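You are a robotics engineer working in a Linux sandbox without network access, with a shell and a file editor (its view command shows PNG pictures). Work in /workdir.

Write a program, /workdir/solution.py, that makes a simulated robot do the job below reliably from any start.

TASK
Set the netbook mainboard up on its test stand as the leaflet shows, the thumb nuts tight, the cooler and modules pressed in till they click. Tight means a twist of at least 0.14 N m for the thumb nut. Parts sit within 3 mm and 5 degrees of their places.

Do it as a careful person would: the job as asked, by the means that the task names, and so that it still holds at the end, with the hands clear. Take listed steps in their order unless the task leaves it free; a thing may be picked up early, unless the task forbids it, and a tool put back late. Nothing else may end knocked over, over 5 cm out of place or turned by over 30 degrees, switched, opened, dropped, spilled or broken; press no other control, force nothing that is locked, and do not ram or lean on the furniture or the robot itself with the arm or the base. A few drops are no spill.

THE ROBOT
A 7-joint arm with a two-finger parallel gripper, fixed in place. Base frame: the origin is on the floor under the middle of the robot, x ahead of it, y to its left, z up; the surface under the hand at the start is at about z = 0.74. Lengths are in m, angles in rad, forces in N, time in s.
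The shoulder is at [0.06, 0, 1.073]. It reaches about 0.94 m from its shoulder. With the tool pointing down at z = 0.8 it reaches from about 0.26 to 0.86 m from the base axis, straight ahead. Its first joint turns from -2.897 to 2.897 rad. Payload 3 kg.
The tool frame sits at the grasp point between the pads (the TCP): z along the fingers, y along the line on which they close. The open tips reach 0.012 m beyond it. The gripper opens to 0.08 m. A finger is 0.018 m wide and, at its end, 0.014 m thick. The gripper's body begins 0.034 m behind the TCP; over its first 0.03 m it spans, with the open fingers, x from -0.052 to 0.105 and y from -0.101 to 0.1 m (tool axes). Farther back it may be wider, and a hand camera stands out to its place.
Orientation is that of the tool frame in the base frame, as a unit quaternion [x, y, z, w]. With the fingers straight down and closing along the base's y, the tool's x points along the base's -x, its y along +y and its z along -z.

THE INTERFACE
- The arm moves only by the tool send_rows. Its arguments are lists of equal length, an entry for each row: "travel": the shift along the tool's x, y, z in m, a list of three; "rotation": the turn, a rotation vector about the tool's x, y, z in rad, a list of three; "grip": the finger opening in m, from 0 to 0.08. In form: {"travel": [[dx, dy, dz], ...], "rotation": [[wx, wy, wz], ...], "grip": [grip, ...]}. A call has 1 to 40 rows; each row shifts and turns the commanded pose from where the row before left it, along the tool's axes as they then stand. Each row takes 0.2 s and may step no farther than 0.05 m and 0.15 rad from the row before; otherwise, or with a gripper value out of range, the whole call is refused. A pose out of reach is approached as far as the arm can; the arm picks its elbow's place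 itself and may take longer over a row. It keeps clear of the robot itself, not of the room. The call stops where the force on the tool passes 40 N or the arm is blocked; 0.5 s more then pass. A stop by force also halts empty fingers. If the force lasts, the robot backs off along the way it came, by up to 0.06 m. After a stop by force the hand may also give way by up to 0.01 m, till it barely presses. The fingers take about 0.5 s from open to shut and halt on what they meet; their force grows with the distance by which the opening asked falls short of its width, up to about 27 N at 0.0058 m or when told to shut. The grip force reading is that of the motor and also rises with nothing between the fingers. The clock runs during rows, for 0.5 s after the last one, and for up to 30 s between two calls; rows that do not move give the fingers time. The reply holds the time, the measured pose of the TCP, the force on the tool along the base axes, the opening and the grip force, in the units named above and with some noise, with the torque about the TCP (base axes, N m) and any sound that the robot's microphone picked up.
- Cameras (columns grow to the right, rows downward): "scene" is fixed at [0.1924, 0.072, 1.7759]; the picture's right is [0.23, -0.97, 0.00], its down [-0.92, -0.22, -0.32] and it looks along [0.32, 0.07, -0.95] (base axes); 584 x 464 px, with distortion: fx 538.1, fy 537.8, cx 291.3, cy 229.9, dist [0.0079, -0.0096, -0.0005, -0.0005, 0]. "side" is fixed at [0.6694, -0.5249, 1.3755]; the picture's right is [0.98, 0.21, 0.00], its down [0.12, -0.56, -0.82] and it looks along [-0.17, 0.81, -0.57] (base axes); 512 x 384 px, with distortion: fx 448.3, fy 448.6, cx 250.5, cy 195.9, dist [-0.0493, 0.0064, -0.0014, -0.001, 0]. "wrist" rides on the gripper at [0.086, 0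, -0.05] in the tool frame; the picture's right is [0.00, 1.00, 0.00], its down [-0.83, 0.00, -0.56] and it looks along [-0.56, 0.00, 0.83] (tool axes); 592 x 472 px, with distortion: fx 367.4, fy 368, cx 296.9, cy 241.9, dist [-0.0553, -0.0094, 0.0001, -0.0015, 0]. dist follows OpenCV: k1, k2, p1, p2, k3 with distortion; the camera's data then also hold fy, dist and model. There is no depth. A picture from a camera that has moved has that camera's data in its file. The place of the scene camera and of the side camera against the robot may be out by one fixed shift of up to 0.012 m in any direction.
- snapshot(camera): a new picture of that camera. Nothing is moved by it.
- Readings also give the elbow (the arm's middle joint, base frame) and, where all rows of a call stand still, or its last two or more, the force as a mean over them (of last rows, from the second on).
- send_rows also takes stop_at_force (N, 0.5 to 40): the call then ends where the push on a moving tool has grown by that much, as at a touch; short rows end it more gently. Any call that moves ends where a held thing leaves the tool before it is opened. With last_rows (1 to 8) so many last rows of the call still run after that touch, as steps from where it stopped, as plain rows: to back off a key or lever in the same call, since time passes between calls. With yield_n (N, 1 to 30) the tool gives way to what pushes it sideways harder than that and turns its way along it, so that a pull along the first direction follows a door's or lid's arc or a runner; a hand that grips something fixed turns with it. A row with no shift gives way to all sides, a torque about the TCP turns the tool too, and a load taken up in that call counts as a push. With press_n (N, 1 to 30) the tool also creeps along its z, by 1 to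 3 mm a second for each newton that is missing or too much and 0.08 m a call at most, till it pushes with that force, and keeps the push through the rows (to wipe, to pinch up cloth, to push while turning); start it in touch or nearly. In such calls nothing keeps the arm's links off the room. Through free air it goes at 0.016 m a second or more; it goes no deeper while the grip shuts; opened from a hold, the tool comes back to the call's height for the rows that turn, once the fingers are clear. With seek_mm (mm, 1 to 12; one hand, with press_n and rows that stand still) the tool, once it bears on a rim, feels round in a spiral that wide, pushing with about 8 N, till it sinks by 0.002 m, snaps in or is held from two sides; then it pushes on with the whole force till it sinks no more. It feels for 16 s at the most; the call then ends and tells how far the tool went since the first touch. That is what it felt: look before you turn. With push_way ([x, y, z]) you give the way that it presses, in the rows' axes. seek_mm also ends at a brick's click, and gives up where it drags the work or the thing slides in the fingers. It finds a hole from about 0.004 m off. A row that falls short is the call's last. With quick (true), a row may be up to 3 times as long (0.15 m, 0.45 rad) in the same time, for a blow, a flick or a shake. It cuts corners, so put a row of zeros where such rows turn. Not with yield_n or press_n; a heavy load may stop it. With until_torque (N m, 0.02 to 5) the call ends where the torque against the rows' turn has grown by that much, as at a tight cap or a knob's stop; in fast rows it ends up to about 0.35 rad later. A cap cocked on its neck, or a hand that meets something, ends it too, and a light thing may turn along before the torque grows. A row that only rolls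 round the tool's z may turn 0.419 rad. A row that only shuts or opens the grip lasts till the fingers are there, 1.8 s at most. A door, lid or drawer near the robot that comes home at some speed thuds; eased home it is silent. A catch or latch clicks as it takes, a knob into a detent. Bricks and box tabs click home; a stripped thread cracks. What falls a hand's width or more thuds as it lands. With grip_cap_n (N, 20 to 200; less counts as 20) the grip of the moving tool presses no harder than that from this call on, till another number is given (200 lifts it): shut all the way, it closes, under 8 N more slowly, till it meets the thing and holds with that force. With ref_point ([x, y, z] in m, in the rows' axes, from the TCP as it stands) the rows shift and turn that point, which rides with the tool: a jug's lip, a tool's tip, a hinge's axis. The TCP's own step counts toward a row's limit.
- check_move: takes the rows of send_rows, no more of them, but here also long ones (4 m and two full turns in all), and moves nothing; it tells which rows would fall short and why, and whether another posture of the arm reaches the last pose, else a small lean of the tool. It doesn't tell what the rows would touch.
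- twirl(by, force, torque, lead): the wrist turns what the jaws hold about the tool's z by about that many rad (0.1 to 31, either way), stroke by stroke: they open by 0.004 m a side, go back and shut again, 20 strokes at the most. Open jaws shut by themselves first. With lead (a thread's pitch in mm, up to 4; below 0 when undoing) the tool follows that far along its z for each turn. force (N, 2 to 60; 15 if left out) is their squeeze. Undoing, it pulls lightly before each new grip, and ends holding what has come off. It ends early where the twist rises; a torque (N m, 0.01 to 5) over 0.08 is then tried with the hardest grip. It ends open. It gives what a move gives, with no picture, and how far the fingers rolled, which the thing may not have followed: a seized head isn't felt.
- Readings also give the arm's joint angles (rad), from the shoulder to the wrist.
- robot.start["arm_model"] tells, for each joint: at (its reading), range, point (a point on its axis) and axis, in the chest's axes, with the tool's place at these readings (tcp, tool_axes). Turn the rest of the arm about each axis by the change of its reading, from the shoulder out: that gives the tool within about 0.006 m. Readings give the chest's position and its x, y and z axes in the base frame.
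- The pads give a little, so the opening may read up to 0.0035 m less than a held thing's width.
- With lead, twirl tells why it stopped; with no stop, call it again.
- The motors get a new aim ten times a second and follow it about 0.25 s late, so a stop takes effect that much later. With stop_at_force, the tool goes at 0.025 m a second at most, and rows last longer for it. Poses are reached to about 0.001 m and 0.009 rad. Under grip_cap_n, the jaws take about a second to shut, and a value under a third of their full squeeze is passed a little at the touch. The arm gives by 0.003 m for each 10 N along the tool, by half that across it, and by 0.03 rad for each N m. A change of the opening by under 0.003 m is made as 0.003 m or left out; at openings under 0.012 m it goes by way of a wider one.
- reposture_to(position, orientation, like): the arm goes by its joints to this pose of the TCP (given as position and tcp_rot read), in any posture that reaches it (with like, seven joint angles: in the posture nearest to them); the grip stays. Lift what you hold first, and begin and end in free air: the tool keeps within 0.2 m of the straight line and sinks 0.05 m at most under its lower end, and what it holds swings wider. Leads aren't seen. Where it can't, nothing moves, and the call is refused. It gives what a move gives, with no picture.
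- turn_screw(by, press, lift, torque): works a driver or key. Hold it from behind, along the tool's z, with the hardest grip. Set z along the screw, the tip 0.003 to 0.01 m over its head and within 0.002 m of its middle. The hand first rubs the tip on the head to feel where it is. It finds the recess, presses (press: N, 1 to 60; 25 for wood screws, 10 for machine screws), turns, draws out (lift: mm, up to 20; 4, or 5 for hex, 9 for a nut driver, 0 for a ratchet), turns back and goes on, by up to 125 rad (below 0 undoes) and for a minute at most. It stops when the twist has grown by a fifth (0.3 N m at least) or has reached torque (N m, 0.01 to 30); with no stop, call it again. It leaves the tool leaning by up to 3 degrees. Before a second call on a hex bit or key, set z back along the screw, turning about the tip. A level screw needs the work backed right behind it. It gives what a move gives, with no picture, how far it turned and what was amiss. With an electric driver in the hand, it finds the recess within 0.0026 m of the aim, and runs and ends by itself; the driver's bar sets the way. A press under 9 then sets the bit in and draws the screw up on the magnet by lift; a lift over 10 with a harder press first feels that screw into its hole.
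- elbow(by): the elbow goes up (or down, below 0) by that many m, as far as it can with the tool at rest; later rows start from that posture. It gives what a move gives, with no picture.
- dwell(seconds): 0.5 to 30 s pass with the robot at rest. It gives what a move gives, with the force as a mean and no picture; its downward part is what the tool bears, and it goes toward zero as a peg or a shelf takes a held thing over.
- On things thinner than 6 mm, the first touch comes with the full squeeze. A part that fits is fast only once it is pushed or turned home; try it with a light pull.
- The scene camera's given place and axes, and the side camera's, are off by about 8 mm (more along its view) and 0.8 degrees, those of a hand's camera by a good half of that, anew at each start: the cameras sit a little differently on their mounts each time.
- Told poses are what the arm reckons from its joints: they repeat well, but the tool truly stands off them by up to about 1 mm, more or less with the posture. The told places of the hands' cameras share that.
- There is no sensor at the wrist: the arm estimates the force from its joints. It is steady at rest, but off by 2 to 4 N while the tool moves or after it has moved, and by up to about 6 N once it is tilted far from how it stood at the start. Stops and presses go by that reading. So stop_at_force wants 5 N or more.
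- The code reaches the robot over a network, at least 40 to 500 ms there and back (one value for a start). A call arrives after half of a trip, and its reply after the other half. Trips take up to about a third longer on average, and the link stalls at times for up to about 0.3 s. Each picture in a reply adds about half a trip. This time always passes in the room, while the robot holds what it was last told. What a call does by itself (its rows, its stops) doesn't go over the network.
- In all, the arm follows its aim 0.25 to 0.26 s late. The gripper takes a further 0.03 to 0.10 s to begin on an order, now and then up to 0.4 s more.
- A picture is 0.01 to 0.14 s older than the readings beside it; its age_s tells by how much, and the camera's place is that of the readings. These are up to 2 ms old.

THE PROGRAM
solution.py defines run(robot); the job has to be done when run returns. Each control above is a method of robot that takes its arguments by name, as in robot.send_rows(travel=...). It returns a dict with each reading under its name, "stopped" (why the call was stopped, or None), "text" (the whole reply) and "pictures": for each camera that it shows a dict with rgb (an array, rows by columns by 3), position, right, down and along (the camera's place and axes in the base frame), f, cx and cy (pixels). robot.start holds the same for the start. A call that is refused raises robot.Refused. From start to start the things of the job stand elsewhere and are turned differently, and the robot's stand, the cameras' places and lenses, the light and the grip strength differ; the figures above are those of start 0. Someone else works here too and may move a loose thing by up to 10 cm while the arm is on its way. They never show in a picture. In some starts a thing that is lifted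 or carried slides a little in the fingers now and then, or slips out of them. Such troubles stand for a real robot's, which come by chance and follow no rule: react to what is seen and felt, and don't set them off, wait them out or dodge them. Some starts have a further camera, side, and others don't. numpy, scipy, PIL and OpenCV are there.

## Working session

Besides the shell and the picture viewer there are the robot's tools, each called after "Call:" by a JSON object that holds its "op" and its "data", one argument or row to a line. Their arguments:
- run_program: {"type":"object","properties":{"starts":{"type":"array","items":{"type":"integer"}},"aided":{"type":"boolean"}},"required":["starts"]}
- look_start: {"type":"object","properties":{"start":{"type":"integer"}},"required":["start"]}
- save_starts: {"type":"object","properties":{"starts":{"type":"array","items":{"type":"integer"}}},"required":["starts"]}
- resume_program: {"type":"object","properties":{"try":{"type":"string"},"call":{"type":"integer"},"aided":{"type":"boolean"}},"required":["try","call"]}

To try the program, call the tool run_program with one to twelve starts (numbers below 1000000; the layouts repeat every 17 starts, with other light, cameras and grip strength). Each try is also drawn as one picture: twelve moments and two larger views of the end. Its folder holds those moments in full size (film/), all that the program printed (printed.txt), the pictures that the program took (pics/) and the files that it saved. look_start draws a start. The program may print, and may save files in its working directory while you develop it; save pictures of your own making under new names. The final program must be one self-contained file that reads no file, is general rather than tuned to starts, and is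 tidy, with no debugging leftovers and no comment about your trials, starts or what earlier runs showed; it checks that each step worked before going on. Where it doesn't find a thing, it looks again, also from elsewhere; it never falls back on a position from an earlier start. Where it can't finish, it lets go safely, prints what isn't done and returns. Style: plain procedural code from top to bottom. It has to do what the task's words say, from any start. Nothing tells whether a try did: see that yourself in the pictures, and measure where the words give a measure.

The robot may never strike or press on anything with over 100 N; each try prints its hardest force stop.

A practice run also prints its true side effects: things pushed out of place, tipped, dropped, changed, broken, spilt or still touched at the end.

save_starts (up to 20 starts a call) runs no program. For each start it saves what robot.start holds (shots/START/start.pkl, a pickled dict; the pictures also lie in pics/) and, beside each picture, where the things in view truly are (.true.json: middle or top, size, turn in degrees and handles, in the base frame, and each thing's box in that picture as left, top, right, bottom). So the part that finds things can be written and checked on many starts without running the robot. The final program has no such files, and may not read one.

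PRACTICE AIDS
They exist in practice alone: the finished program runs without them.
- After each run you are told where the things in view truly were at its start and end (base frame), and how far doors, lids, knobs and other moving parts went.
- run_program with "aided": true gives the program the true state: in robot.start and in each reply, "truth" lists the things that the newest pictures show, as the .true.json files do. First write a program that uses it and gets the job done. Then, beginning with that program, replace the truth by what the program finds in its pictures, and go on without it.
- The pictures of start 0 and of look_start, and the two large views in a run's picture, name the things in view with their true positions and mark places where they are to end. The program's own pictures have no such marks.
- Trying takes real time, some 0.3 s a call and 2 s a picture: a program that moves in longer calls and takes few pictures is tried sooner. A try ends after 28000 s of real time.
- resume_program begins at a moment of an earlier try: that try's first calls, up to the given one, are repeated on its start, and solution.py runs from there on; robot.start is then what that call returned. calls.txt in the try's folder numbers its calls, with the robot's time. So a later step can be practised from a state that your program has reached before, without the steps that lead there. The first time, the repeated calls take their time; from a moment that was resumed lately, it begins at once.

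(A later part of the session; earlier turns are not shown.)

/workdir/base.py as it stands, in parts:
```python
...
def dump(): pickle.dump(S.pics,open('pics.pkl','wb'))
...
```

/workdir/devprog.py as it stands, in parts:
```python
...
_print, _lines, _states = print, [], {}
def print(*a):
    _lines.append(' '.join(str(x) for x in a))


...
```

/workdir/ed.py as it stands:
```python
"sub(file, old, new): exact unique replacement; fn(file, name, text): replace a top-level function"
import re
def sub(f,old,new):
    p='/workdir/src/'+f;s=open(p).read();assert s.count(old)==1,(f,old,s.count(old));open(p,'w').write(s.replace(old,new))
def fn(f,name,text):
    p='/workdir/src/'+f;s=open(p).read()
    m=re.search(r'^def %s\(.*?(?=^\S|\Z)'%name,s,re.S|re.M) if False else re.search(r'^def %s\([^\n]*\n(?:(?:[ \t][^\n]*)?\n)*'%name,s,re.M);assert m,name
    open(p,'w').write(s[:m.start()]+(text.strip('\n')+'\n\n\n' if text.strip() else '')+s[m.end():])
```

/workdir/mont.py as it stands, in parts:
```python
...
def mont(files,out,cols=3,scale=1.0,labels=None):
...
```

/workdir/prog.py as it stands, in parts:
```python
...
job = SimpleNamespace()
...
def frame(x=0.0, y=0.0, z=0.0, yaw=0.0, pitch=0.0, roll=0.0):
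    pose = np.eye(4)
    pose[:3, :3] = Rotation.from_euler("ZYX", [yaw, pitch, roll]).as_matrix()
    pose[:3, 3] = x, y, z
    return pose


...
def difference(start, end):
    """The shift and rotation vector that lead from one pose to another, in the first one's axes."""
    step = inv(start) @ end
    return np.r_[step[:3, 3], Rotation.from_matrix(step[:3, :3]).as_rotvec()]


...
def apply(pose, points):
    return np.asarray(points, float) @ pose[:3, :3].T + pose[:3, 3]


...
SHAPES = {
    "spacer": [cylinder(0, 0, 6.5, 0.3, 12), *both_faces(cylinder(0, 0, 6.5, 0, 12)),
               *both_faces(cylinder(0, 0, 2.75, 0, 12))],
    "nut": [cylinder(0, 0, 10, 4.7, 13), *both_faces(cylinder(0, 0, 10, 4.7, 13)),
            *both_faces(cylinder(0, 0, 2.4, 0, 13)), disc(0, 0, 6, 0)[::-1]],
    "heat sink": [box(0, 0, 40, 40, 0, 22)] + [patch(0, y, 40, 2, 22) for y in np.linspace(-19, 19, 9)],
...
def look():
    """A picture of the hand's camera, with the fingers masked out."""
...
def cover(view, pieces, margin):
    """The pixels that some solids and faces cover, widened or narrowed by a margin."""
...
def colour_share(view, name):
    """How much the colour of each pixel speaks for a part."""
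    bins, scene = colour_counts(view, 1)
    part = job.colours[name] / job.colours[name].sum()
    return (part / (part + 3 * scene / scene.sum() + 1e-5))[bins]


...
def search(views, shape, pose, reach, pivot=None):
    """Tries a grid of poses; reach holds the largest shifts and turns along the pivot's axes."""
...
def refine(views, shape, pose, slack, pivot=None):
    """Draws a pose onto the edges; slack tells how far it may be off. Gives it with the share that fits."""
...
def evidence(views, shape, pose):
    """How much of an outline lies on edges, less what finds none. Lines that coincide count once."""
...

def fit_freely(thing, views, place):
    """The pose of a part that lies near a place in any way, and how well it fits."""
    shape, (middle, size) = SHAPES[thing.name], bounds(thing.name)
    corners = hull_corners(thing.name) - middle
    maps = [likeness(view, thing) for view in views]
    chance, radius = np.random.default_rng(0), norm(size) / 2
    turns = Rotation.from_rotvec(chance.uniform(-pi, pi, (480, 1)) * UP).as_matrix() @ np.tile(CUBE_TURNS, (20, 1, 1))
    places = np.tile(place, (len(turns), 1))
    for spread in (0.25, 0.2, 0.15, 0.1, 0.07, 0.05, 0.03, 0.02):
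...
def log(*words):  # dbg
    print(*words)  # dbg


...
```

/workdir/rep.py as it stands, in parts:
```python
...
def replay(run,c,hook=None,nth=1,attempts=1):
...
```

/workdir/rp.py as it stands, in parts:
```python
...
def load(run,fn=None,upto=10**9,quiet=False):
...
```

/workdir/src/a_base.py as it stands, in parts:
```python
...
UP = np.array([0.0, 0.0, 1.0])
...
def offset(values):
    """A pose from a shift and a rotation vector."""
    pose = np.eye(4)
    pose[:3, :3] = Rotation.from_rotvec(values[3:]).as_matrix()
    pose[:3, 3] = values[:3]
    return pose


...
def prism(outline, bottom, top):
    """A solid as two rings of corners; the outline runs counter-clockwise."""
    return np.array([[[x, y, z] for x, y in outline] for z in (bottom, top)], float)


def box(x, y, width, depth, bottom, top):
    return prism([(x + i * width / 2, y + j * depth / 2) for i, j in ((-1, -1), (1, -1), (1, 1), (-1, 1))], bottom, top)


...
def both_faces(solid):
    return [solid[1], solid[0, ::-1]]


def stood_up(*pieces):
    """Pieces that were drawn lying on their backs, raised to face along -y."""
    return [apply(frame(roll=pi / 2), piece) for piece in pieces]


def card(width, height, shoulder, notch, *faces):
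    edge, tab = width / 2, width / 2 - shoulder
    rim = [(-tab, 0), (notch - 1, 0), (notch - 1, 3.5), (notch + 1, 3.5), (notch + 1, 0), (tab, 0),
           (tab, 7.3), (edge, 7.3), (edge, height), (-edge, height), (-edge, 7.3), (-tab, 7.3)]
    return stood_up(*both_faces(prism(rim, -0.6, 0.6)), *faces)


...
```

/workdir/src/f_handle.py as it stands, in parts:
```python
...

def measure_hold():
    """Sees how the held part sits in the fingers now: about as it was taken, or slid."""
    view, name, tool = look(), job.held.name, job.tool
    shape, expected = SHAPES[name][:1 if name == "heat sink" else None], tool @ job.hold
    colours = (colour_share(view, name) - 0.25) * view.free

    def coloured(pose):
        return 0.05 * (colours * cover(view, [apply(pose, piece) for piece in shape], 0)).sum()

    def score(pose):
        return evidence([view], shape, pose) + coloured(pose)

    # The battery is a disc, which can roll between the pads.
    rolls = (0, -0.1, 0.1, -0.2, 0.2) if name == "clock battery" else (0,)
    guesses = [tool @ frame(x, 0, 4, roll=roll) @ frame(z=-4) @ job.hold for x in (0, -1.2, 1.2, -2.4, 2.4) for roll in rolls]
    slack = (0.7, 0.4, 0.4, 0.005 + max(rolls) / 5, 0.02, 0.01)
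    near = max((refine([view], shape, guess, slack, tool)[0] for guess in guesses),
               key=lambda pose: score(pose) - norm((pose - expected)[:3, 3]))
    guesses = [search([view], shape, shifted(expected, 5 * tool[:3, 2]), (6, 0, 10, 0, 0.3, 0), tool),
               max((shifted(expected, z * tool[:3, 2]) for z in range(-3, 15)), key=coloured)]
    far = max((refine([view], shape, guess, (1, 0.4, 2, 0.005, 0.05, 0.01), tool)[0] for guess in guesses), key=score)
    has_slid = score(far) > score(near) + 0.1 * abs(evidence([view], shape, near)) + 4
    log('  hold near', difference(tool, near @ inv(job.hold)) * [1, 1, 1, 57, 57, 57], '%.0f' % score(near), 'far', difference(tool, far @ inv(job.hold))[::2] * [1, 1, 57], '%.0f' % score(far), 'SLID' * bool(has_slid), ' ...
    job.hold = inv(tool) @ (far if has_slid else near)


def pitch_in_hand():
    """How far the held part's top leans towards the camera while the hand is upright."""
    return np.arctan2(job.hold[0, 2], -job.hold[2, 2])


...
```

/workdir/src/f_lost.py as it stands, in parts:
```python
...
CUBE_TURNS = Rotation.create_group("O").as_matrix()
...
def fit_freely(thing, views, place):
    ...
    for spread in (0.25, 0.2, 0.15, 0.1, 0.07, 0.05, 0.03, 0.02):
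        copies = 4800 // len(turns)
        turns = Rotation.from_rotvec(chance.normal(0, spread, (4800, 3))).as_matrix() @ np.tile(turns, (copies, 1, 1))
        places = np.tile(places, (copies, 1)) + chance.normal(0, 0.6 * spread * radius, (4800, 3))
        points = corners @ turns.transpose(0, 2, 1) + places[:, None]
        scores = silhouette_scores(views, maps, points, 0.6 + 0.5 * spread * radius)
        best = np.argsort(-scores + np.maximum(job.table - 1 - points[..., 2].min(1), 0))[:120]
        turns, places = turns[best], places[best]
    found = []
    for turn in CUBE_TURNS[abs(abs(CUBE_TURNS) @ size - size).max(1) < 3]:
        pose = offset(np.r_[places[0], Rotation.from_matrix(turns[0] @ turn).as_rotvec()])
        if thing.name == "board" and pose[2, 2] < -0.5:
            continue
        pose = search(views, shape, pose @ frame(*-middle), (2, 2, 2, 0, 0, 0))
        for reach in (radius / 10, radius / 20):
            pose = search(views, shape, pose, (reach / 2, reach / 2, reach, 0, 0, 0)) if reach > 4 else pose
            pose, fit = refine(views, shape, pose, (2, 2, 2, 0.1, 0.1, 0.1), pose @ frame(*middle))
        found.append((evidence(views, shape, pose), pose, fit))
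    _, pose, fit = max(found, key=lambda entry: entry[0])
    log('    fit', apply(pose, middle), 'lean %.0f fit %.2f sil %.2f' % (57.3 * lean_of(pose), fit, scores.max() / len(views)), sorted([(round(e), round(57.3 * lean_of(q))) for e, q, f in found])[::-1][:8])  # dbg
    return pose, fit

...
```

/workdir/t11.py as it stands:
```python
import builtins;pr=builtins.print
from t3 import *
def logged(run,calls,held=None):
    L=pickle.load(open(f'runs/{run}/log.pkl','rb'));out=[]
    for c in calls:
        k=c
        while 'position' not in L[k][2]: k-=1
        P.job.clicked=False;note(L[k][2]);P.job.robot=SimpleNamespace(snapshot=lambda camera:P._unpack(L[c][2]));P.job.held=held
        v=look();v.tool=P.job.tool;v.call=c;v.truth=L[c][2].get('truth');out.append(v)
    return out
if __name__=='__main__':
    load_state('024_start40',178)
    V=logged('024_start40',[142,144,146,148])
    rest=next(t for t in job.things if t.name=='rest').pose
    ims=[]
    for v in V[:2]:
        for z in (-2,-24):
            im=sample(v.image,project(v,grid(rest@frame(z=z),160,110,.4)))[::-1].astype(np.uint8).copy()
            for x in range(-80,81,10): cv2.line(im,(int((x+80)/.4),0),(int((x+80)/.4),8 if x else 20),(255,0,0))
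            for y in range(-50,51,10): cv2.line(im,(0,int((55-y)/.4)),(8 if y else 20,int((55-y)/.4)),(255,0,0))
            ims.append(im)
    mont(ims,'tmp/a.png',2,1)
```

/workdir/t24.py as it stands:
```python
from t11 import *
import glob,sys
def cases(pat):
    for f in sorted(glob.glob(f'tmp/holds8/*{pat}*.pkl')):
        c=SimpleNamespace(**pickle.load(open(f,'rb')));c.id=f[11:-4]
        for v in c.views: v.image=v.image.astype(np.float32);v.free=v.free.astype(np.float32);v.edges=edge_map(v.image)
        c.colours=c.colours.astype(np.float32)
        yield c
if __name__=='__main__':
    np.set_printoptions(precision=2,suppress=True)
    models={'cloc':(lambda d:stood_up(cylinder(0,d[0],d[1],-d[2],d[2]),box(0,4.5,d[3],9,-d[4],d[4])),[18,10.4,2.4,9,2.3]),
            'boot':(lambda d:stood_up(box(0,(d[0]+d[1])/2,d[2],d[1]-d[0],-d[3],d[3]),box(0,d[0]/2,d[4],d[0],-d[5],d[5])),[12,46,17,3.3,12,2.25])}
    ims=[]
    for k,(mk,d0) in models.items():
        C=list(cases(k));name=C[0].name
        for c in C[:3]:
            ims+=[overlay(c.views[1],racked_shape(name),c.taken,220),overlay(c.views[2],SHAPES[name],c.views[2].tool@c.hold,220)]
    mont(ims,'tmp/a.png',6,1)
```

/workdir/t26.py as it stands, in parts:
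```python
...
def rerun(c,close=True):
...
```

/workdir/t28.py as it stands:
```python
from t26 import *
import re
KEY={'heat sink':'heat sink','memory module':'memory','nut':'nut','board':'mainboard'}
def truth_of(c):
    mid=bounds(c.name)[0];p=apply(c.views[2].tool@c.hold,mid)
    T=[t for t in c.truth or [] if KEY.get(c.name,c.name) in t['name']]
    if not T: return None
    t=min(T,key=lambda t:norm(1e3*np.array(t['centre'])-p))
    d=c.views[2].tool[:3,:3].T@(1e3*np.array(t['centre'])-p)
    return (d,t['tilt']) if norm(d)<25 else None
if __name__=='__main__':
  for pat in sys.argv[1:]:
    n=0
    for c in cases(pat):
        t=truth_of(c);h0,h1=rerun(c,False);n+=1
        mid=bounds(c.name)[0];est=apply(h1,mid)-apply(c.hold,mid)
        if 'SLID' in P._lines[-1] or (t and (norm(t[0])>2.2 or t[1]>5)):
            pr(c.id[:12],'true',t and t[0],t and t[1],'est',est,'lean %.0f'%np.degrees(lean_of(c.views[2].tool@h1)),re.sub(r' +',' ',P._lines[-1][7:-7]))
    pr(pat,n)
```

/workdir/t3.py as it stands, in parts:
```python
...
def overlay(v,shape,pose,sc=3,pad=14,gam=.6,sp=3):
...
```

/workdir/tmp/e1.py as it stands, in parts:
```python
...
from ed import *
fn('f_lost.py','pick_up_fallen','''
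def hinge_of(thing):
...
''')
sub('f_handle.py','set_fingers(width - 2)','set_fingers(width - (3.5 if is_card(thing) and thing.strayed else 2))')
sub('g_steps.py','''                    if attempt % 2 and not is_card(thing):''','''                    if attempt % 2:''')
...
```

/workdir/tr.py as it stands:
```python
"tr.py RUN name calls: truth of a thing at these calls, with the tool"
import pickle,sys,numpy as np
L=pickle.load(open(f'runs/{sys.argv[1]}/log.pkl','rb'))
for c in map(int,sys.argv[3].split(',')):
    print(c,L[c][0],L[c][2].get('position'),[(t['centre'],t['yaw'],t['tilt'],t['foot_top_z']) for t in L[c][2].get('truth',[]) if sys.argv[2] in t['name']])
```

View /workdir/tmp/a.png

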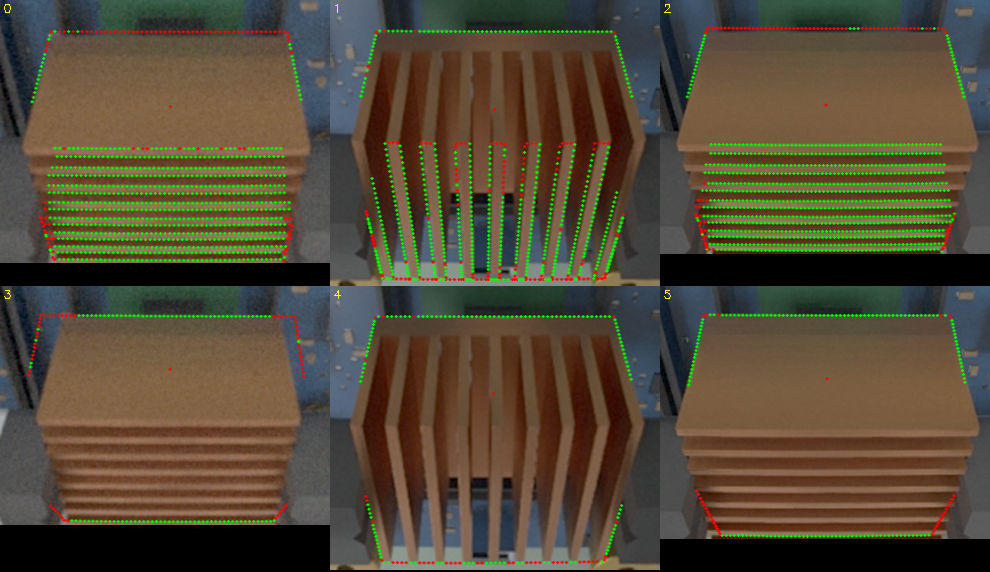

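```bash
cd /workdir && python3 - <<'E'
from ed import *
sub('f_handle.py','''SHAPES[name][:1 if name == "heat sink" else None], tool @ job.hold''','''SHAPES[name], tool @ job.hold''')
E
./build; cat > t30.py <<'E'
"simulated slides: the believed hold is made wrong, measure_hold should come back to the same answer"
from t28 import *
for pat in sys.argv[1:]:
    R=[]
    for c in cases(pat):
        base=c.hold;h0,h1=rerun(c,False);row=['SLID' in P._lines[-1]]
        for wrong in (frame(z=-6),frame(pitch=.2),frame(pitch=-.2),frame(z=-3,pitch=.12)):
            c.hold=wrong@base;_,h=rerun(c,False);d=(h-h1)[:3,3];row+=[abs(d[0]),abs(d[2])]
        R.append(row)
    R=np.array(R,float);pr(pat,len(R),'slid',int(R[:,0].sum()),'bad x>1.5/z>2:',[int(((R[:,k]>1.5)|(R[:,k+1]>2)).sum()) for k in (1,3,5,7)],'median',np.median(R[:,1:],0),flush=True)
E
(timeout 500 python3 t30.py heat fan > tmp/o1.txt & timeout 500 python3 t30.py cloc boot radi > tmp/o2.txt; wait); cat tmp/o1.txt tmp/o2.txt | cut -c1-190
```

```text
heat 15 slid 0 bad x>1.5/z>2: [5, 11, 4, 11] median [0.1 0.1 2.9 1.  0.8 0.3 2.4 2.9]
fan 16 slid 1 bad x>1.5/z>2: [1, 3, 3, 3] median [0.1 0.1 0.1 0.1 0.1 0.  0.1 0.1]
cloc 15 slid 0 bad x>1.5/z>2: [0, 2, 1, 1] median [0.1 0.3 0.3 0.7 0.3 0.2 0.2 0.3]
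boot 15 slid 0 bad x>1.5/z>2: [4, 6, 5, 6] median [0.2 0.3 0.4 0.6 0.2 0.3 0.4 0.4]
radi 15 slid 0 bad x>1.5/z>2: [3, 5, 3, 4] median [0.1 0.1 0.1 0.1 0.1 0.1 0.1 0.1]
```

```bash
cd /workdir && cat > t31.py <<'E'
from t28 import *
for pat in sys.argv[1:]:
    for c in list(cases(pat))[:7]:
        base=c.hold;h0,h1=rerun(c,False);s0=P._lines[-1].split(']')[1].split()[0]
        for wrong in (frame(z=-6),frame(pitch=.2),frame(pitch=-.2)):
            c.hold=wrong@base;_,h=rerun(c,False);d=(h-h1)[:3,3]
            if abs(d[0])>1.5 or abs(d[2])>2: pr(c.id[:12],'best',s0,'want',difference(wrong,np.eye(4))[::2]*[1,1,57],'err',d[::2],re.sub(r' +',' ',P._lines[-1][7:-7]))
E
(timeout 500 python3 t31.py heat > tmp/o1.txt & timeout 500 python3 t31.py boot radi > tmp/o2.txt; wait); cat tmp/o1.txt tmp/o2.txt | cut -c1-190
```

```text
52_0598_heat best 1216 want [0. 6. 0.] err [ 1.8 -5. ] near [-0.3 -0. 1.7 0.1 2.3 0.1] 1032 far [0.7 4.7 0.4] 955 
52_0598_heat best 1216 want [  0.    0.  -11.4] err [ 3.4 -1.2] near [-2.3 0. -0. -0.1 0. -0.2] 832 far [-2.7 -1.6 -0.9] 846 
53_0794_heat best 1207 want [  0.    0.  -11.4] err [ 6.5 -2.5] near [ 0.7 -0.1 -1.4 -0.1 0.3 -0.2] 845 far [-2.8 -1.3 -0.6] 862 
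54_0564_heat best 1048 want [  0.    0.  -11.4] err [3.2 0.3] near [-2.7 0.1 0.9 -0.1 -1.3 0.1] 818 far [ 1.4 -3.8 0.5] 794 
63_0625_heat best 1274 want [0. 6. 0.] err [ 2.4 -2.1] near [ 0.9 -0.6 0.8 -0.1 -0.8 -0.2] 860 far [1.3 4.2 0.5] 1055 SLID
63_0625_heat best 1274 want [  0.    0.  -11.4] err [2.6 1.3] near [-2. -0.5 1.9 -0.1 -1.5 -0.2] 904 far [-2.1 -2.2 -0.1] 868 
68_0583_heat best 1236 want [0. 6. 0.] err [ 2.  -4.6] near [ 0.2 -0.1 1.6 -0.1 2. -0.4] 1010 far [0.4 4.9 1.8] 1005 
68_0583_heat best 1236 want [  0.    0.  -11.4] err [ 2.9 -2.7] near [ 0. 0.3 -0. -0.1 -0.4 -0.2] 860 far [-2.6 -1.8 -0.3] 916 SLID
68_0583_heat best 1236 want [ 0.   0.  11.4] err [ 3.9 -1.6] near [ 0.1 -0. -0.3 0.2 -0.5 0.1] 850 far [ 0.5 -1.2 17.1] 1031 SLID
69_0725_heat best 1160 want [  0.    0.  -11.4] err [ 7.5 -3.8] near [ 2.1 0.5 -2.2 0.1 1.1 0.2] 876 far [-2.7 -1.4 -0.7] 845 
70_0647_heat best 1024 want [0. 6. 0.] err [ 1.7 -1.8] near [-0.5 0.1 1. -0.1 2.6 0. ] 782 far [0.2 4.8 0.3] 911 SLID
70_0647_heat best 1024 want [  0.    0.  -11.4] err [ 2.9 -1.2] near [-2.4 0.1 0. -0.1 -0.7 0. ] 832 far [ 2.4 -2.2 0.5] 834 
52_0801_boot best 213 want [  0.    0.  -11.4] err [-3.3  3.1] near [-3. -0.3 -0.1 0.3 -0.3 -0.2] 199 far [ -2.6 3.6 -14.3] 214 SLID
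52_0801_boot best 213 want [ 0.   0.  11.4] err [-4.1  3.9] near [ 3.9 -0.4 0.3 0. -0.4 0.1] 197 far [-4.7 4.4 10.5] 216 SLID
63_0864_boot best 220 want [0. 6. 0.] err [2.2 0.6] near [-1.5 -0.4 -0.4 -0. -1.1 0.1] 187 far [-2.9 6.6 8.6] 199 SLID
68_0776_boot best 208 want [0. 6. 0.] err [-4.3  4.2] near [ 1.8 -0.7 0.1 -0.1 -0.4 -0. ] 191 far [-5.9 10.2 0.3] 215 SLID
68_0776_boot best 208 want [  0.    0.  -11.4] err [-4.3  4.2] near [-1.4 -0.6 0.4 0.2 -0.8 -0.1] 192 far [ -5.8 4.2 -11.2] 215 SLID
68_0776_boot best 208 want [ 0.   0.  11.4] err [-2.2 -0.4] near [ 3.6 -0.7 0.2 -0.2 0.4 -0.1] 202 far [-4.9 3.6 11. ] 207 
69_1069_boot best 229 want [0. 6. 0.] err [3.2 0.5] near [ 1.6 -0.7 0.4 -0. 0.6 -0. ] 189 far [-4.3 7.3 13.3] 216 SLID
69_1069_boot best 229 want [ 0.   0.  11.4] err [-2.5 -1. ] near [ 2.6 -0.8 -0.7 -0. 2.6 -0.3] 215 far [-6. 5.2 11.8] 201 
70_1037_boot best 199 want [0. 6. 0.] err [-4.4  4.1] near [ 0.1 -0.4 -0.2 0.1 -0.1 -0. ] 179 far [-5. 10.2 -0.2] 188 SLID
70_1037_boot best 199 want [  0.    0.  -11.4] err [ 5.3 -1.5] near [-2.4 -0.3 -0.4 0.1 -0.7 -0.1] 189 far [ -6.8 5.2 -10.1] 188 
70_1037_boot best 199 want [ 0.   0.  11.4] err [-2.6 -0.5] near [ 4. -0.4 0. 0.1 0.3 0.1] 189 far [-1.1 5.4 -1.7] 185 
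52_0750_radi best 93 want [  0.    0.  -11.4] err [-2.9  2.5] near [-0.2 -0.3 0.5 -0.1 0.6 0.2] 60 far [-4.4 2.5 -5.8] 78 SLID
63_0782_radi best 68 want [  0.    0.  -11.4] err [-1.6  1.4] near [-1.8 0.2 -0.1 0.5 -2.4 -0. ] 35 far [ -1.6 0.3 -10.2] 61 SLID
68_0725_radi best 77 want [0. 6. 0.] err [-3.8  3.3] near [-3.5 -0.2 1.3 0.3 0.3 -0.6] 27 far [-3.7 8.5 5.3] 72 SLID
68_0725_radi best 77 want [  0.    0.  -11.4] err [-3.8  3.3] near [-3.4 -0.4 0.6 0.4 -2.1 -0.3] 47 far [-4.3 2.6 -6. ] 72 SLID
68_0725_radi best 77 want [ 0.   0.  11.4] err [-3.8  3.3] near [-1.8 -0.4 0.3 -0.5 -0.8 -0. ] 39 far [-4.2 2.5 16.7] 72 SLID
69_0861_radi best 89 want [0. 6. 0.] err [ 2.4 -2.2] near [ 2.1 -0.1 -0.1 -0.1 0.6 0.2] 48 far [ 2.1 3.5 -1.9] 73 SLID
69_0861_radi best 89 want [ 0.   0.  11.4] err [ 2.4 -2.3] near [-3.3 -0.4 -0.2 -0.6 -0.4 -0.3] 40 far [ 2.4 -2.5 9.5] 74 SLID
70_0967_radi best 50 want [  0.    0.  -11.4] err [ 1.8 -1.4] near [ 2.5 -0.4 -0.8 -0. -1. 0.2] 12 far [ 4.5 -2.3 -12.8] 45 SLID
```

```bash
cd /workdir && python3 - <<'E'
from ed import *
fn('f_handle.py','measure_hold','''def measure_hold():
    """Sees how the held part sits in the fingers now: about as it was taken, or slid down or round."""
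    view, name, tool = look(), job.held.name, job.tool
    shape, expected = SHAPES[name], tool @ job.hold
    colours = (colour_share(view, name) - 0.25) * view.free

    def coloured(pose):
        return 0.05 * (colours * cover(view, [apply(pose, piece) for piece in shape], 0)).sum()

    def score(pose):
        return evidence([view], shape, pose) + coloured(pose)

    def moved(x=0.0, z=0.0, pitch=0.0, roll=0.0):
        return tool @ frame(x, 0, z + 4, 0, pitch, roll) @ frame(z=-4) @ job.hold

    # The battery is a disc, which can roll between the pads.
    rolls = (0, -0.1, 0.1, -0.2, 0.2) if name == "clock battery" else (0,)
    guesses = [moved(x, roll=roll) for x in (0, -1.2, 1.2, -2.4, 2.4) for roll in rolls]
    slack = (0.7, 0.4, 0.4, 0.005 + max(rolls) / 5, 0.02, 0.01)
    near = max((refine([view], shape, guess, slack, tool)[0] for guess in guesses),
               key=lambda pose: score(pose) - norm((pose - expected)[:3, 3]))
    margin = 0.1 * abs(evidence([view], shape, near)) + 4
    guesses = [search([view], shape, moved(0, z, pitch), (2.5, 0, 5, 0, 0.03, 0), tool)
               for z in (0, 10) for pitch in np.linspace(-0.32, 0.32, 9)]
    guesses.append(max((moved(z=z) for z in range(-3, 15)), key=coloured))
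    far = max((refine([view], shape, guess, (0.7, 0.4, 2, 0.005, 0.05, 0.01), tool)[0] for guess in guesses),
              key=lambda pose: score(pose) - 0.3 * margin * abs(difference(moved() @ frame(), pose)[0] * 0 + (inv(tool) @ pose @ inv(job.hold) @ frame(z=4))[0, 3]))
    has_slid = score(far) > score(near) + margin
    log('  hold near', difference(tool, near @ inv(job.hold)) * [1, 1, 1, 57, 57, 57], '%.0f' % score(near), 'far', difference(tool, far @ inv(job.hold))[::2] * [1, 1, 57], '%.0f' % score(far), 'SLID' * bool(has_slid), 'call', len(job.robot.log) - 1)  # dbg
    job.hold = inv(tool) @ (far if has_slid else near)''')
sub('f_handle.py','''    far = max((refine([view], shape, guess, (0.7, 0.4, 2, 0.005, 0.05, 0.01), tool)[0] for guess in guesses),
              key=lambda pose: score(pose) - 0.3 * margin * abs(difference(moved() @ frame(), pose)[0] * 0 + (inv(tool) @ pose @ inv(job.hold) @ frame(z=4))[0, 3]))''','''    pad = apply(inv(job.hold), (0, 0, 4))
    far = max((refine([view], shape, guess, (0.7, 0.4, 2, 0.005, 0.05, 0.01), tool)[0] for guess in guesses),
              key=lambda pose: score(pose) - 0.3 * margin * abs(apply(inv(tool) @ pose, pad)[0]))''')
E
./build; time (timeout 560 python3 t30.py heat fan > tmp/o1.txt & timeout 560 python3 t30.py boot radi cloc > tmp/o2.txt; wait); cat tmp/o1.txt tmp/o2.txt | cut -c1-190
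```

```text
heat 15 slid 0 bad x>1.5/z>2: [1, 3, 0, 3] median [0.1 0.1 0.1 0.1 0.3 0.1 0.4 0.3]
fan 16 slid 1 bad x>1.5/z>2: [1, 1, 2, 1] median [0.1 0.1 0.1 0.  0.1 0.  0.1 0.1]
boot 15 slid 0 bad x>1.5/z>2: [2, 1, 2, 2] median [0.1 0.1 0.1 0.1 0.3 0.3 0.2 0.4]
radi 15 slid 0 bad x>1.5/z>2: [3, 2, 4, 3] median [0.1 0.1 0.1 0.1 0.1 0.1 0.1 0.1]
cloc 15 slid 0 bad x>1.5/z>2: [0, 1, 0, 1] median [0.2 0.2 0.3 0.6 0.2 0.3 0.2 0.3]
real	3m12.067s
user	5m20.712s
sys	0m0.616s
```

```bash
cd /workdir && python3 - <<'E'
import re,glob,collections
S=collections.defaultdict(list)
for f in sorted(glob.glob('runs/02[5-8]*/out.txt')+glob.glob('runs/031*/out.txt')):
    for blk in re.split(r'\n(?=[a-z ]+ t \d+ call)',open(f).read()):
        name=blk.split(' t ')[0]
        p=re.findall(r'press (-?[\d.]+) \[(.*?)\] (\w+)',blk)
        if not p: continue
        h=re.findall(r'height (-?[\d.]+)',blk);l=re.findall(r'lower err .*? end \[(.*?)\]',blk);w=re.findall(r'wiggle (\d+) \[(.*?)\]',blk)
        if len(p)>1 or p[0][2]!='True': print(f[5:16],name[:6],'touch',[x.split()[-1] for x in l],w,[(a,b.split()[-1],c) for a,b,c in p],h)
        else: S[name].append((float(h[0]),float(p[0][1].split()[-1])))
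import numpy as np
for n,v in S.items(): print(n,len(v),np.percentile(np.array(v)[:,0],[0,50,100]),np.percentile(np.array(v)[:,1],[0,50,100]))
E
```

```text
025_start46 clock  touch ['4.5'] [] [('-0.4', '32.9', 'False'), ('-1.3', '17.5', 'True')] ['2.8']
025_start53 heat s touch ['4.7'] [] [('-1.9', '33.5', 'False')] ['4.0']
025_start53 boot s touch ['11.1', '10.'] [] [('-6.4', '33.1', 'False'), ('-5.8', '15.8', 'True')] ['3.6']
025_start53 clock  touch ['4.9', '5.7', '4.6', '6.4', '5.1'] [] [('-0.9', '32.6', 'False'), ('-0.1', '33.4', 'False'), ('-0.1', '33.0', 'False')] ['4.5', '4.1', '4.9']
025_start53 clock  touch ['5.4', '6.', '5.2', '6.2', '4.8'] [] [('-0.1', '32.4', 'False'), ('-0.1', '34.1', 'False'), ('-0.2', '33.8', 'False')] ['4.9', '5.3', '4.7']
025_start53 clock  touch ['5.2', '6.3', '4.8', '6.2', '5.'] [] [('-0.2', '32.0', 'False'), ('-0.1', '33.9', 'False'), ('-0.2', '34.3', 'False')] ['5.4', '4.9', '4.7']
025_start53 clock  touch ['6.3', '6.2', '4.7', '6.2', '4.8'] [] [('-0.1', '32.5', 'False'), ('-0.1', '32.8', 'False')] ['5.0', '4.9']
025_start53 clock  touch ['5.3'] [] [('-0.3', '33.1', 'False'), ('-2.1', '1.3', 'False')] ['-0.8']
026_start52 boot s touch ['8.2'] [] [('-0.3', '34.3', 'False'), ('-5.8', '6.3', 'True')] ['7.8']
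026_start53 clock  touch ['5.3'] [('22', '-2.1 -0.1 -1.1')] [('-1.4', '33.4', 'False'), ('-0.9', '16.7', 'True')] ['3.0']
031_start78 clock  touch ['4.5'] [('22', '-1.6 -0.4 -0.2')] [('-1.2', '33.4', 'False'), ('-2.0', '-0.5', 'False')] ['3.2']
031_start78 clock  touch ['-1.1'] [] [('-2.6', '0.3', 'False'), ('-0.5', '32.4', 'False')] ['-3.7']
031_start82 memory touch ['-2.'] [] [('-2.1', '-0.7', 'False'), ('-0.9', '34.1', 'False')] ['-4.0']
heat sink 24 [-2.5   0.35  1.6 ] [ 9.6  15.05 23.7 ]
fan 24 [0.  0.8 1.4] [15.6  20.55 24.7 ]
memory module 46 [-0.6  0.1  0.7] [ 2.2  23.45 26.3 ]
drive card 23 [-0.6 -0.1  0.3] [ 1.2  9.4 12.8]
radio card 23 [-0.8  0.   1.6] [-3.1  7.7 12.8]
fault display 23 [-1.1  0.   0.7] [-0.8  6.9 15.6]
boot stick 21 [-3.2 -0.9  0.1] [ 6.2 10.4 15.3]
clock battery 19 [-1.5 -0.6  0.2] [ 5.2 12.8 21.9]
```

```bash
cd /workdir
sed -n '/^memory module t/,$p' runs/031_start82/out.txt | cut -c1-170 | sed -n 8,34p; cat > t32.py <<'E'
from rep import *
a=replay('031_start82',770,'fit_freely');thing,views,place=a
pickle.dump((a,job.things,job.colours,job.table),open('tmp/ff82.pkl','wb'))
P._lines.clear();pose,fit=fit_freely(*a);pr(P._lines)
mont([overlay(v,SHAPES[thing.name],pose,450,20) for v in views],'tmp/a.png',3,1)
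E
python3 t32.py; python3 tr.py 031_start82 memory 780,786,788
```

```text
    place [567.8 207.9 753.2] 0.37
    place [613.8 187.9 758.2] 0.3
    place [569.8 141.9 758.2] 0.3
    place [567.8 203.9 753.2] 0.33
    fit [574.1 205.6 751.2] lean 101 fit 0.37 sil 0.37 [(237, 101), (200, 75), (194, 75), (142, 105)]
memory module t 1755 call 789
  rescue lean 101 hand [-0.   0.   0.   0.8] [-8.   0.  12.6] [1. 0. 0.] 72.6 value -0.64 call 789
  down 22.289839334198746 [-0.2, 0.4, 0.0]
  gap 66.7 20.3 [-8.2  0.  13.2]
  deeper 0.49 [ 0.  -0.   0.4] [-1.8, 3.3, 1.6] call 796
  gap 66.9 20.8 [-0.2  0.   5.8]
  swing 0.11 [ 0. 54. -2.] [-0.2  0.   5.8] -1.57 call 800
  swung [1.3 0.9 1.3] [0.9, 6.3, -2.8] None
  faces [(100, array([-3.9,  3.6,  3.8])), (85, array([ -3.5,  -3. , -28.5]))] call 805
  hold near [-0.6  0.4  0.3  0.   3.1  0.2] 225 far [-0.8 11.5 18.4] 243 SLID call 809
  lower err [-0.4  0.2] end [ 0.6  0.  -2. ] F [-0.3, 1.3, -0.4] False
  press -2.1 [-0.5, 2.0, -0.7] False
  height -4.0
  press -0.9 [-4.7, -1.7, 34.1] False
  seated [-0.2 -0.   0.   0.   0.  -1.1] fit 0.28
Trying again: the memory module is not home.
    place [589.  209.9 764.2] 0.3
    place [533.  353.9 751.2] 0.25
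    place [479.  405.9 751.2] 0.25
    place [605.  193.9 764.2] 0.24
    fit [623.9 189.8 750.8] lean 94 fit 0.27 sil 0.32 [(152, 94), (148, 93), (133, 90), (103, 85)]
memory module t 1890 call 865
['    fit [574.1 205.6 751.2] lean 101 fit 0.37 sil 0.37 [(237, 101), (200, 75), (194, 75), (142, 105)]']
780 snapshot None [([0.631, 0.213, 0.759], -136.0, 3, [0.744, 0.774]), ([0.574, 0.207, 0.751], -53.0, 90, [0.749, 0.753])]
786 snapshot None [([0.631, 0.213, 0.759], -136.0, 3, [0.744, 0.774]), ([0.574, 0.207, 0.751], -53.0, 90, [0.749, 0.753])]
788 snapshot None [([0.631, 0.213, 0.759], -136.0, 3, [0.744, 0.774]), ([0.574, 0.207, 0.751], -53.0, 90, [0.749, 0.753])]
```

View /workdir/tmp/a.png

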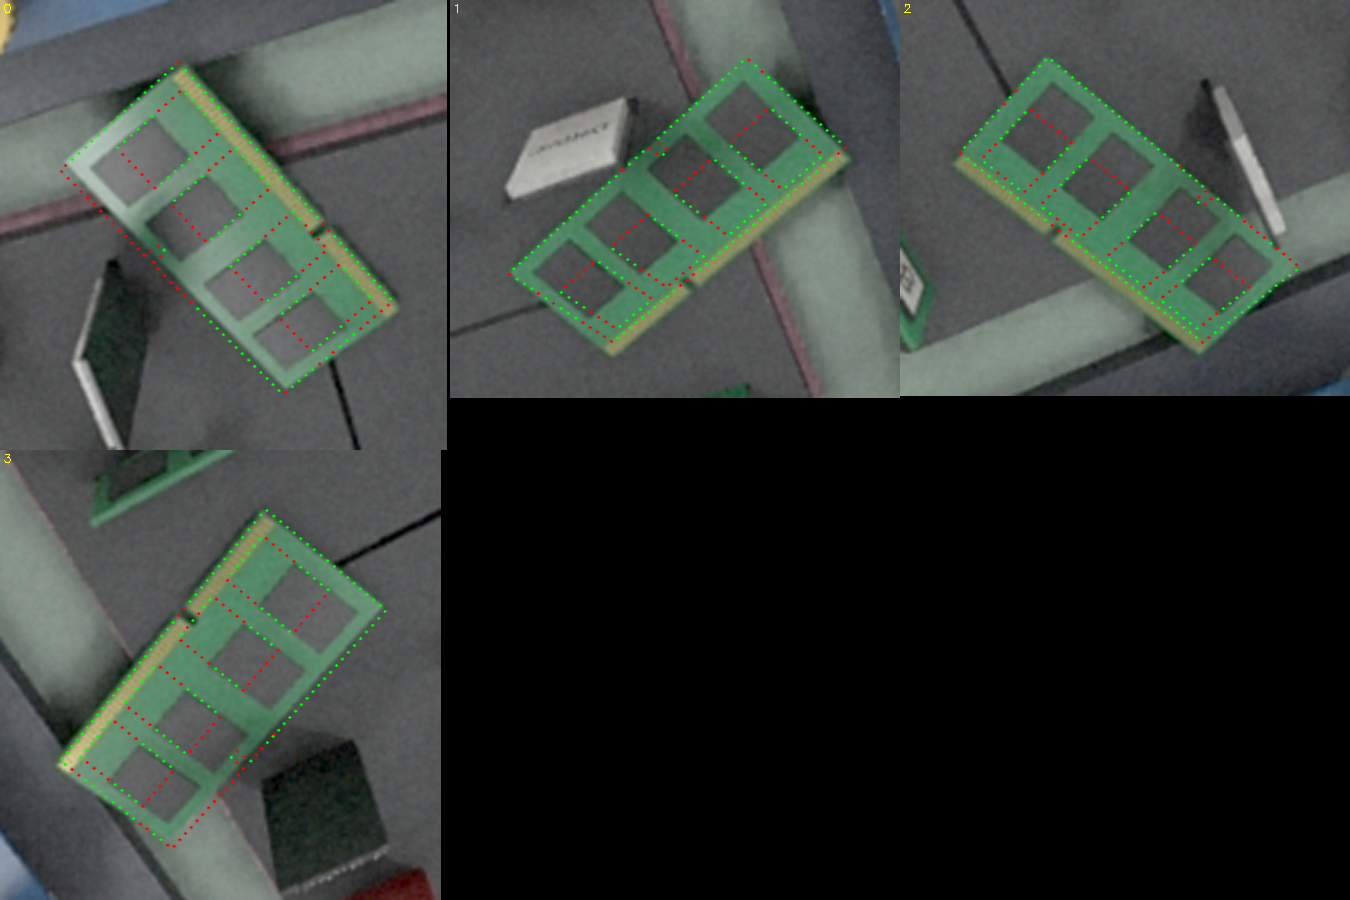

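```bash
cd /workdir && python3 - <<'E'
from ed import *
sub('a_base.py','''    return stood_up(*both_faces(prism(rim, -0.6, 0.6)), *faces)''','''    contacts = box(0, 1.65, 2 * tab, 3.3, -0.6, 0.6)
    return stood_up(*both_faces(prism(rim, -0.6, 0.6)), *both_faces(contacts), *faces)''')
sub('f_lost.py','''    found = []
    for turn in CUBE_TURNS[abs(abs(CUBE_TURNS) @ size - size).max(1) < 3]:
        pose = offset(np.r_[places[0], Rotation.from_matrix(turns[0] @ turn).as_rotvec()])
        if thing.name == "board" and pose[2, 2] < -0.5:
            continue
        pose = search(views, shape, pose @ frame(*-middle), (2, 2, 2, 0, 0, 0))''','''    upmost = turns[0][:, abs(turns[0][2]).argmax()]
    levelled = Rotation.from_rotvec(np.cross(upmost * np.sign(upmost[2]), UP)).as_matrix() @ turns[0]
    alike, found = CUBE_TURNS[abs(abs(CUBE_TURNS) @ size - size).max(1) < 3], []
    for turn in np.vstack([turns[0] @ alike, levelled @ alike]):
        pose = offset(np.r_[places[0], Rotation.from_matrix(turn).as_rotvec()])
        if thing.name == "board" and pose[2, 2] < -0.5:
            continue
        pose = search(views, shape, pose @ frame(*-middle), (3, 3, 3, 0, 0, 0))''')
E
./build; cat > t32.py <<'E'
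from t28 import *
a,job.things,job.colours,job.table=pickle.load(open('tmp/ff82.pkl','rb'));thing,views,place=a
P._lines.clear();pose,fit=fit_freely(*a);pr(P._lines)
ims=[overlay(v,SHAPES[thing.name],pose,400,20) for v in views[:2]]
for pat in ('memo','driv','radi','faul'):
    c=list(cases('8*'+pat))[1];h0,h=rerun(c,False);v=c.views[2];ims.append(overlay(v,SHAPES[c.name],v.tool@h,400,20))
mont(ims,'tmp/a.png',3,1)
E
python3 t32.py
```

```text
['    fit [574.6 206.4 751.9] lean 90 fit 0.63 sil 0.37 [(576, 90), (437, 90), (387, 90), (331, 90), (298, 76), (291, 76), (257, 103), (208, 104)]']
```

View /workdir/tmp/a.png

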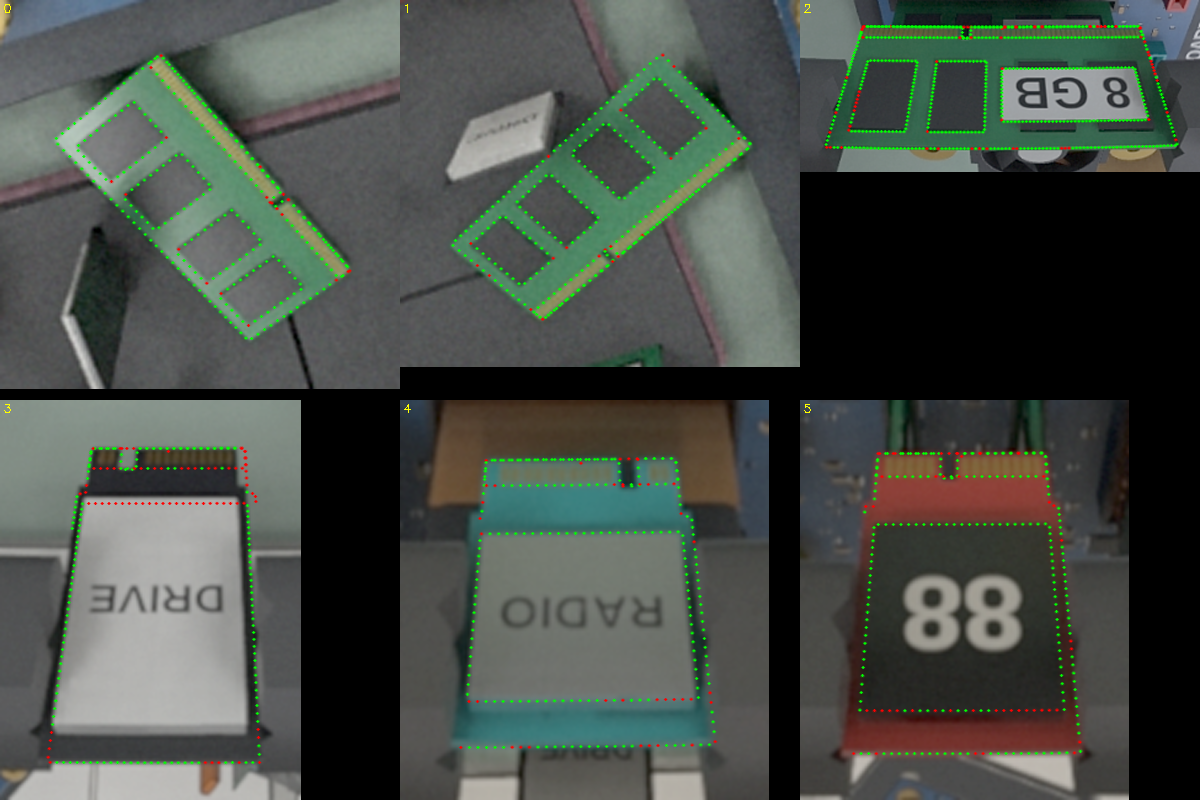

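```bash
cd /workdir && (V=1 timeout 560 python3 t26.py driv radi > tmp/o1.txt & timeout 560 python3 t26.py faul memo heat fan > tmp/o2.txt; wait); cat tmp/o1.txt tmp/o2.txt | cut -c1-150
```

```text
52_0726_drive [-0.  -0.1 -0.6] [-0.3  0.2  0.1] pitch -2 near [-1.   0.1  0.7 -0.2  1.1 -0.1] 348 far [-1.2  0.9  1.3] 346  call 0
53_0917_drive [-0.8 -0.3 -0.4] [-0.1  0.4  0.3] pitch -2 near [-0.3  0.6  0.7 -0.2  1.7  0.1] 324 far [ 0.3 -3.2 -3.1] 293  call 0
54_0685_drive [0.3 0.2 3.9] [-0.5  0.4  0. ] pitch -0 near [-2.7 -0.1 -0.3 -0.6  3.7  0.5] 213 far [ 0.8 -3.9 -2.7] 280 SLID call 0
63_0748_drive [0.1 0.3 1.7] [-2.  -0.4  1.6] pitch -4 near [-2.3 -0.5 -0.1  0.2  0.3 -0.1] 317 far [ 1.8 -2.3 -2.9] 282  call 0
68_0702_drive [-0.3  1.   0. ] [-0.2  0.6 -0.1] pitch 1 near [ 0.4 -0.6 -0.1 -0.3 -0.6 -0.1] 304 far [-3.2  1.8  2.3] 293  call 0
69_0840_drive [-0.1  0.2  0.1] [-0.5  0.2  0.2] pitch -1 near [ 0.4 -0.4  0.1 -0.6 -1.2  0.1] 305 far [ 0.5  0.  -1.4] 303  call 0
70_0941_drive [-0.8  0.2 -0.6] [-0.5  0.  -0.4] pitch -1 near [-0.1 -0.1  0.1  0.   0.6 -0.2] 297 far [-0.2  0.2  0.7] 300  call 0
72_0702_drive [0.  0.  0.7] [-0.5 -0.4  0.5] pitch -1 near [ 0.1 -0.3 -0.2  0.1 -1.   0. ] 355 far [ 0.1 -0.1 -1.2] 354  call 0
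74_0871_drive [-0.4  0.2  0. ] [-0.5  0.3 -0.3] pitch -1 near [ 0.4 -0.2 -0.3 -0.6 -0.7  0.2] 302 far [ 0.3 -0.3 -0.7] 303  call 0
76_0682_drive [-0.  -0.1  1. ] [-0.9  0.2  0.5] pitch -2 near [ 0.3  0.2 -0.6 -0.2 -1.9 -0.6] 268 far [ 0.6 -0.7 -2.1] 266  call 0
77_0711_drive [ 0.2 -0.   0.2] [-0.4  0.4 -0. ] pitch -2 near [ 0.1  0.4 -0.2 -0.1 -1.2  0. ] 347 far [ 0.3 -0.3 -1.3] 348  call 0
78_0801_drive [-1.2  0.4  0.4] [-0.5  0.2 -0. ] pitch -1 near [ 1.  -0.1 -0.4  0.2 -0.6  0. ] 229 far [ 1.5 -0.6 -1.2] 227  call 0
79_0753_drive [0.3 0.4 0. ] [-0.2 -0.1  0.5] pitch 1 near [ 0.8 -0.5  0.5  0.1 -1.9 -0.1] 390 far [-2.8  3.2 -1. ] 359  call 0
83_0701_drive [-0.9  0.1 -0.5] [-0.4  0.2 -0.4] pitch -1 near [-0.4 -0.   0.1 -0.2  1.6  0.1] 339 far [-0.4  0.1  1.3] 337  call 0
84_0684_drive [-1.4 -0.4  0. ] [-0.5 -0.3  0.4] pitch -2 near [ 0.8  0.1  0.4 -0.1  0.2  0.1] 313 far [0.7 0.5 0.3] 313  call 0
driv 15 median [-0.1  0.2  0.  -0.5  0.2  0.1] mad [0.5 0.3 0.6 0.1 0.4 0.4]
52_0750_radio [-1.1  0.1 -0.1] [-0.2 -0.3 -0. ] pitch -2 near [ 0.1 -0.4  0.  -0.   1.7  0.1] 102 far [-0.   0.1  1.9] 102  call 0
53_0940_radio [-0.8 -0.1  0.1] [ 0.   0.1 -0.1] pitch -2 near [-0.1  0.2 -0.2 -0.   2.   0. ] 102 far [-0.2 -0.1  2.1] 101  call 0
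54_0717_radio [-0.9 -0.1 -0.3] [ 0.5 -0.  -0.5] pitch 0 near [ 1.3  0.  -0.2  0.1  0.1  0.2] 89 far [0.8 0.1 0.5] 89  call 0
63_0782_radio [-0.2  0.4 -0.7] [ 0.6  0.1 -1.6] pitch 1 near [ 1.  -0.2 -0.9  0.2 -0.6  1.1] 77 far [ 1.6 -1.2 -1.1] 80  call 0
68_0725_radio [-0.8  0.7  0.6] [0.1 0.  0.2] pitch -1 near [ 0.1 -0.7 -0.4 -0.2  1.6 -0.4] 92 far [ 0.2 -0.5  1.6] 92  call 0
69_0861_radio [ 0.7  0.3 -0.6] [-0.3 -0.2 -0.4] pitch -0 near [-1.6 -0.6  0.1 -0.3  1.5  0.1] 99 far [-1.7  0.2  1.5] 100  call 0
70_0967_radio [-1.5 -0.   0.5] [ 0.5 -0.7 -0.7] pitch -1 near [ 2.3 -0.6 -1.3  0.2 -0.7  0.5] 56 far [ 0.2 -0.1  1.1] 39  call 0
72_0735_radio [0.2 0.6 0.9] [-0.   0.3  0.3] pitch -2 near [-0.7 -0.3 -0.6  0.   1.1 -0. ] 88 far [-0.5 -0.7  0.9] 88  call 0
74_0900_radio [-0.6  0.5 -0.7] [ 0.5  0.4 -0.2] pitch -1 near [ 0.8 -0.2  0.5 -0.1  0.6 -0.1] 91 far [0.2 0.9 1.1] 92  call 0
76_0705_radio [ 0.4 -0.2 -0.1] [0.1 0.1 0. ] pitch -2 near [-0.7  0.2  0.1 -0.3  1.  -0.1] 89 far [-0.7  0.2  1. ] 90  call 0
77_0731_radio [-0.3  0.1 -0.3] [-0.2  0.3 -0.5] pitch -1 near [-0.5  0.1 -0.2 -0.2  1.5  0.1] 97 far [-0.6 -0.2  1.5] 97  call 0
78_0822_radio [-1.4  0.5 -0.2] [ 0.  -0.  -0.1] pitch -1 near [ 0.9 -0.6  0.  -0.1  1.1  0. ] 93 far [ 1.2 -0.1  0.9] 92  call 0
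79_0777_radio [0.6 0.5 0.5] [-0.4  0.6  0.7] pitch 1 near [-1.1 -0.   0.2 -0.1  0.2  0.1] 82 far [-1.   0.2  0.1] 86  call 0
83_0725_radio [-0.6  0.4 -0.1] [0.9 0.2 0.2] pitch -1 near [ 1.2 -0.2  0.3  0.2  0.5 -0.3] 81 far [0.9 0.5 0.8] 84  call 0
84_0706_radio [-0.8 -0.5 -0.5] [ 0.3 -0.2  0.2] pitch -1 near [ 0.9  0.2  0.8 -0.2  0.6  0.1] 102 far [0.4 1.  1. ] 101  call 0
radi 15 median [-0.6  0.3 -0.1  0.1  0.1 -0.1] mad [0.5 0.4 0.6 0.4 0.3 0.4]
faul 14 median [ 0.8  0.2  0.1  0.   0.2 -0. ] mad [0.5 0.4 0.4 0.4 0.3 0.5]
memo 30 median [ 0.7  0.1 -0.   0.  -0.2 -0.3] mad [0.6 0.3 0.6 0.2 0.3 0.3]
heat 15 median [-0.8  0.  -0.2 -1.8  0.2  0.2] mad [0.6 0.4 0.7 1.8 0.3 1.1]
fan 16 median [ 0.3  0.3 -0.5  0.3  0.3 -0.7] mad [0.3 0.4 0.4 0.3 0.3 0.3]
```

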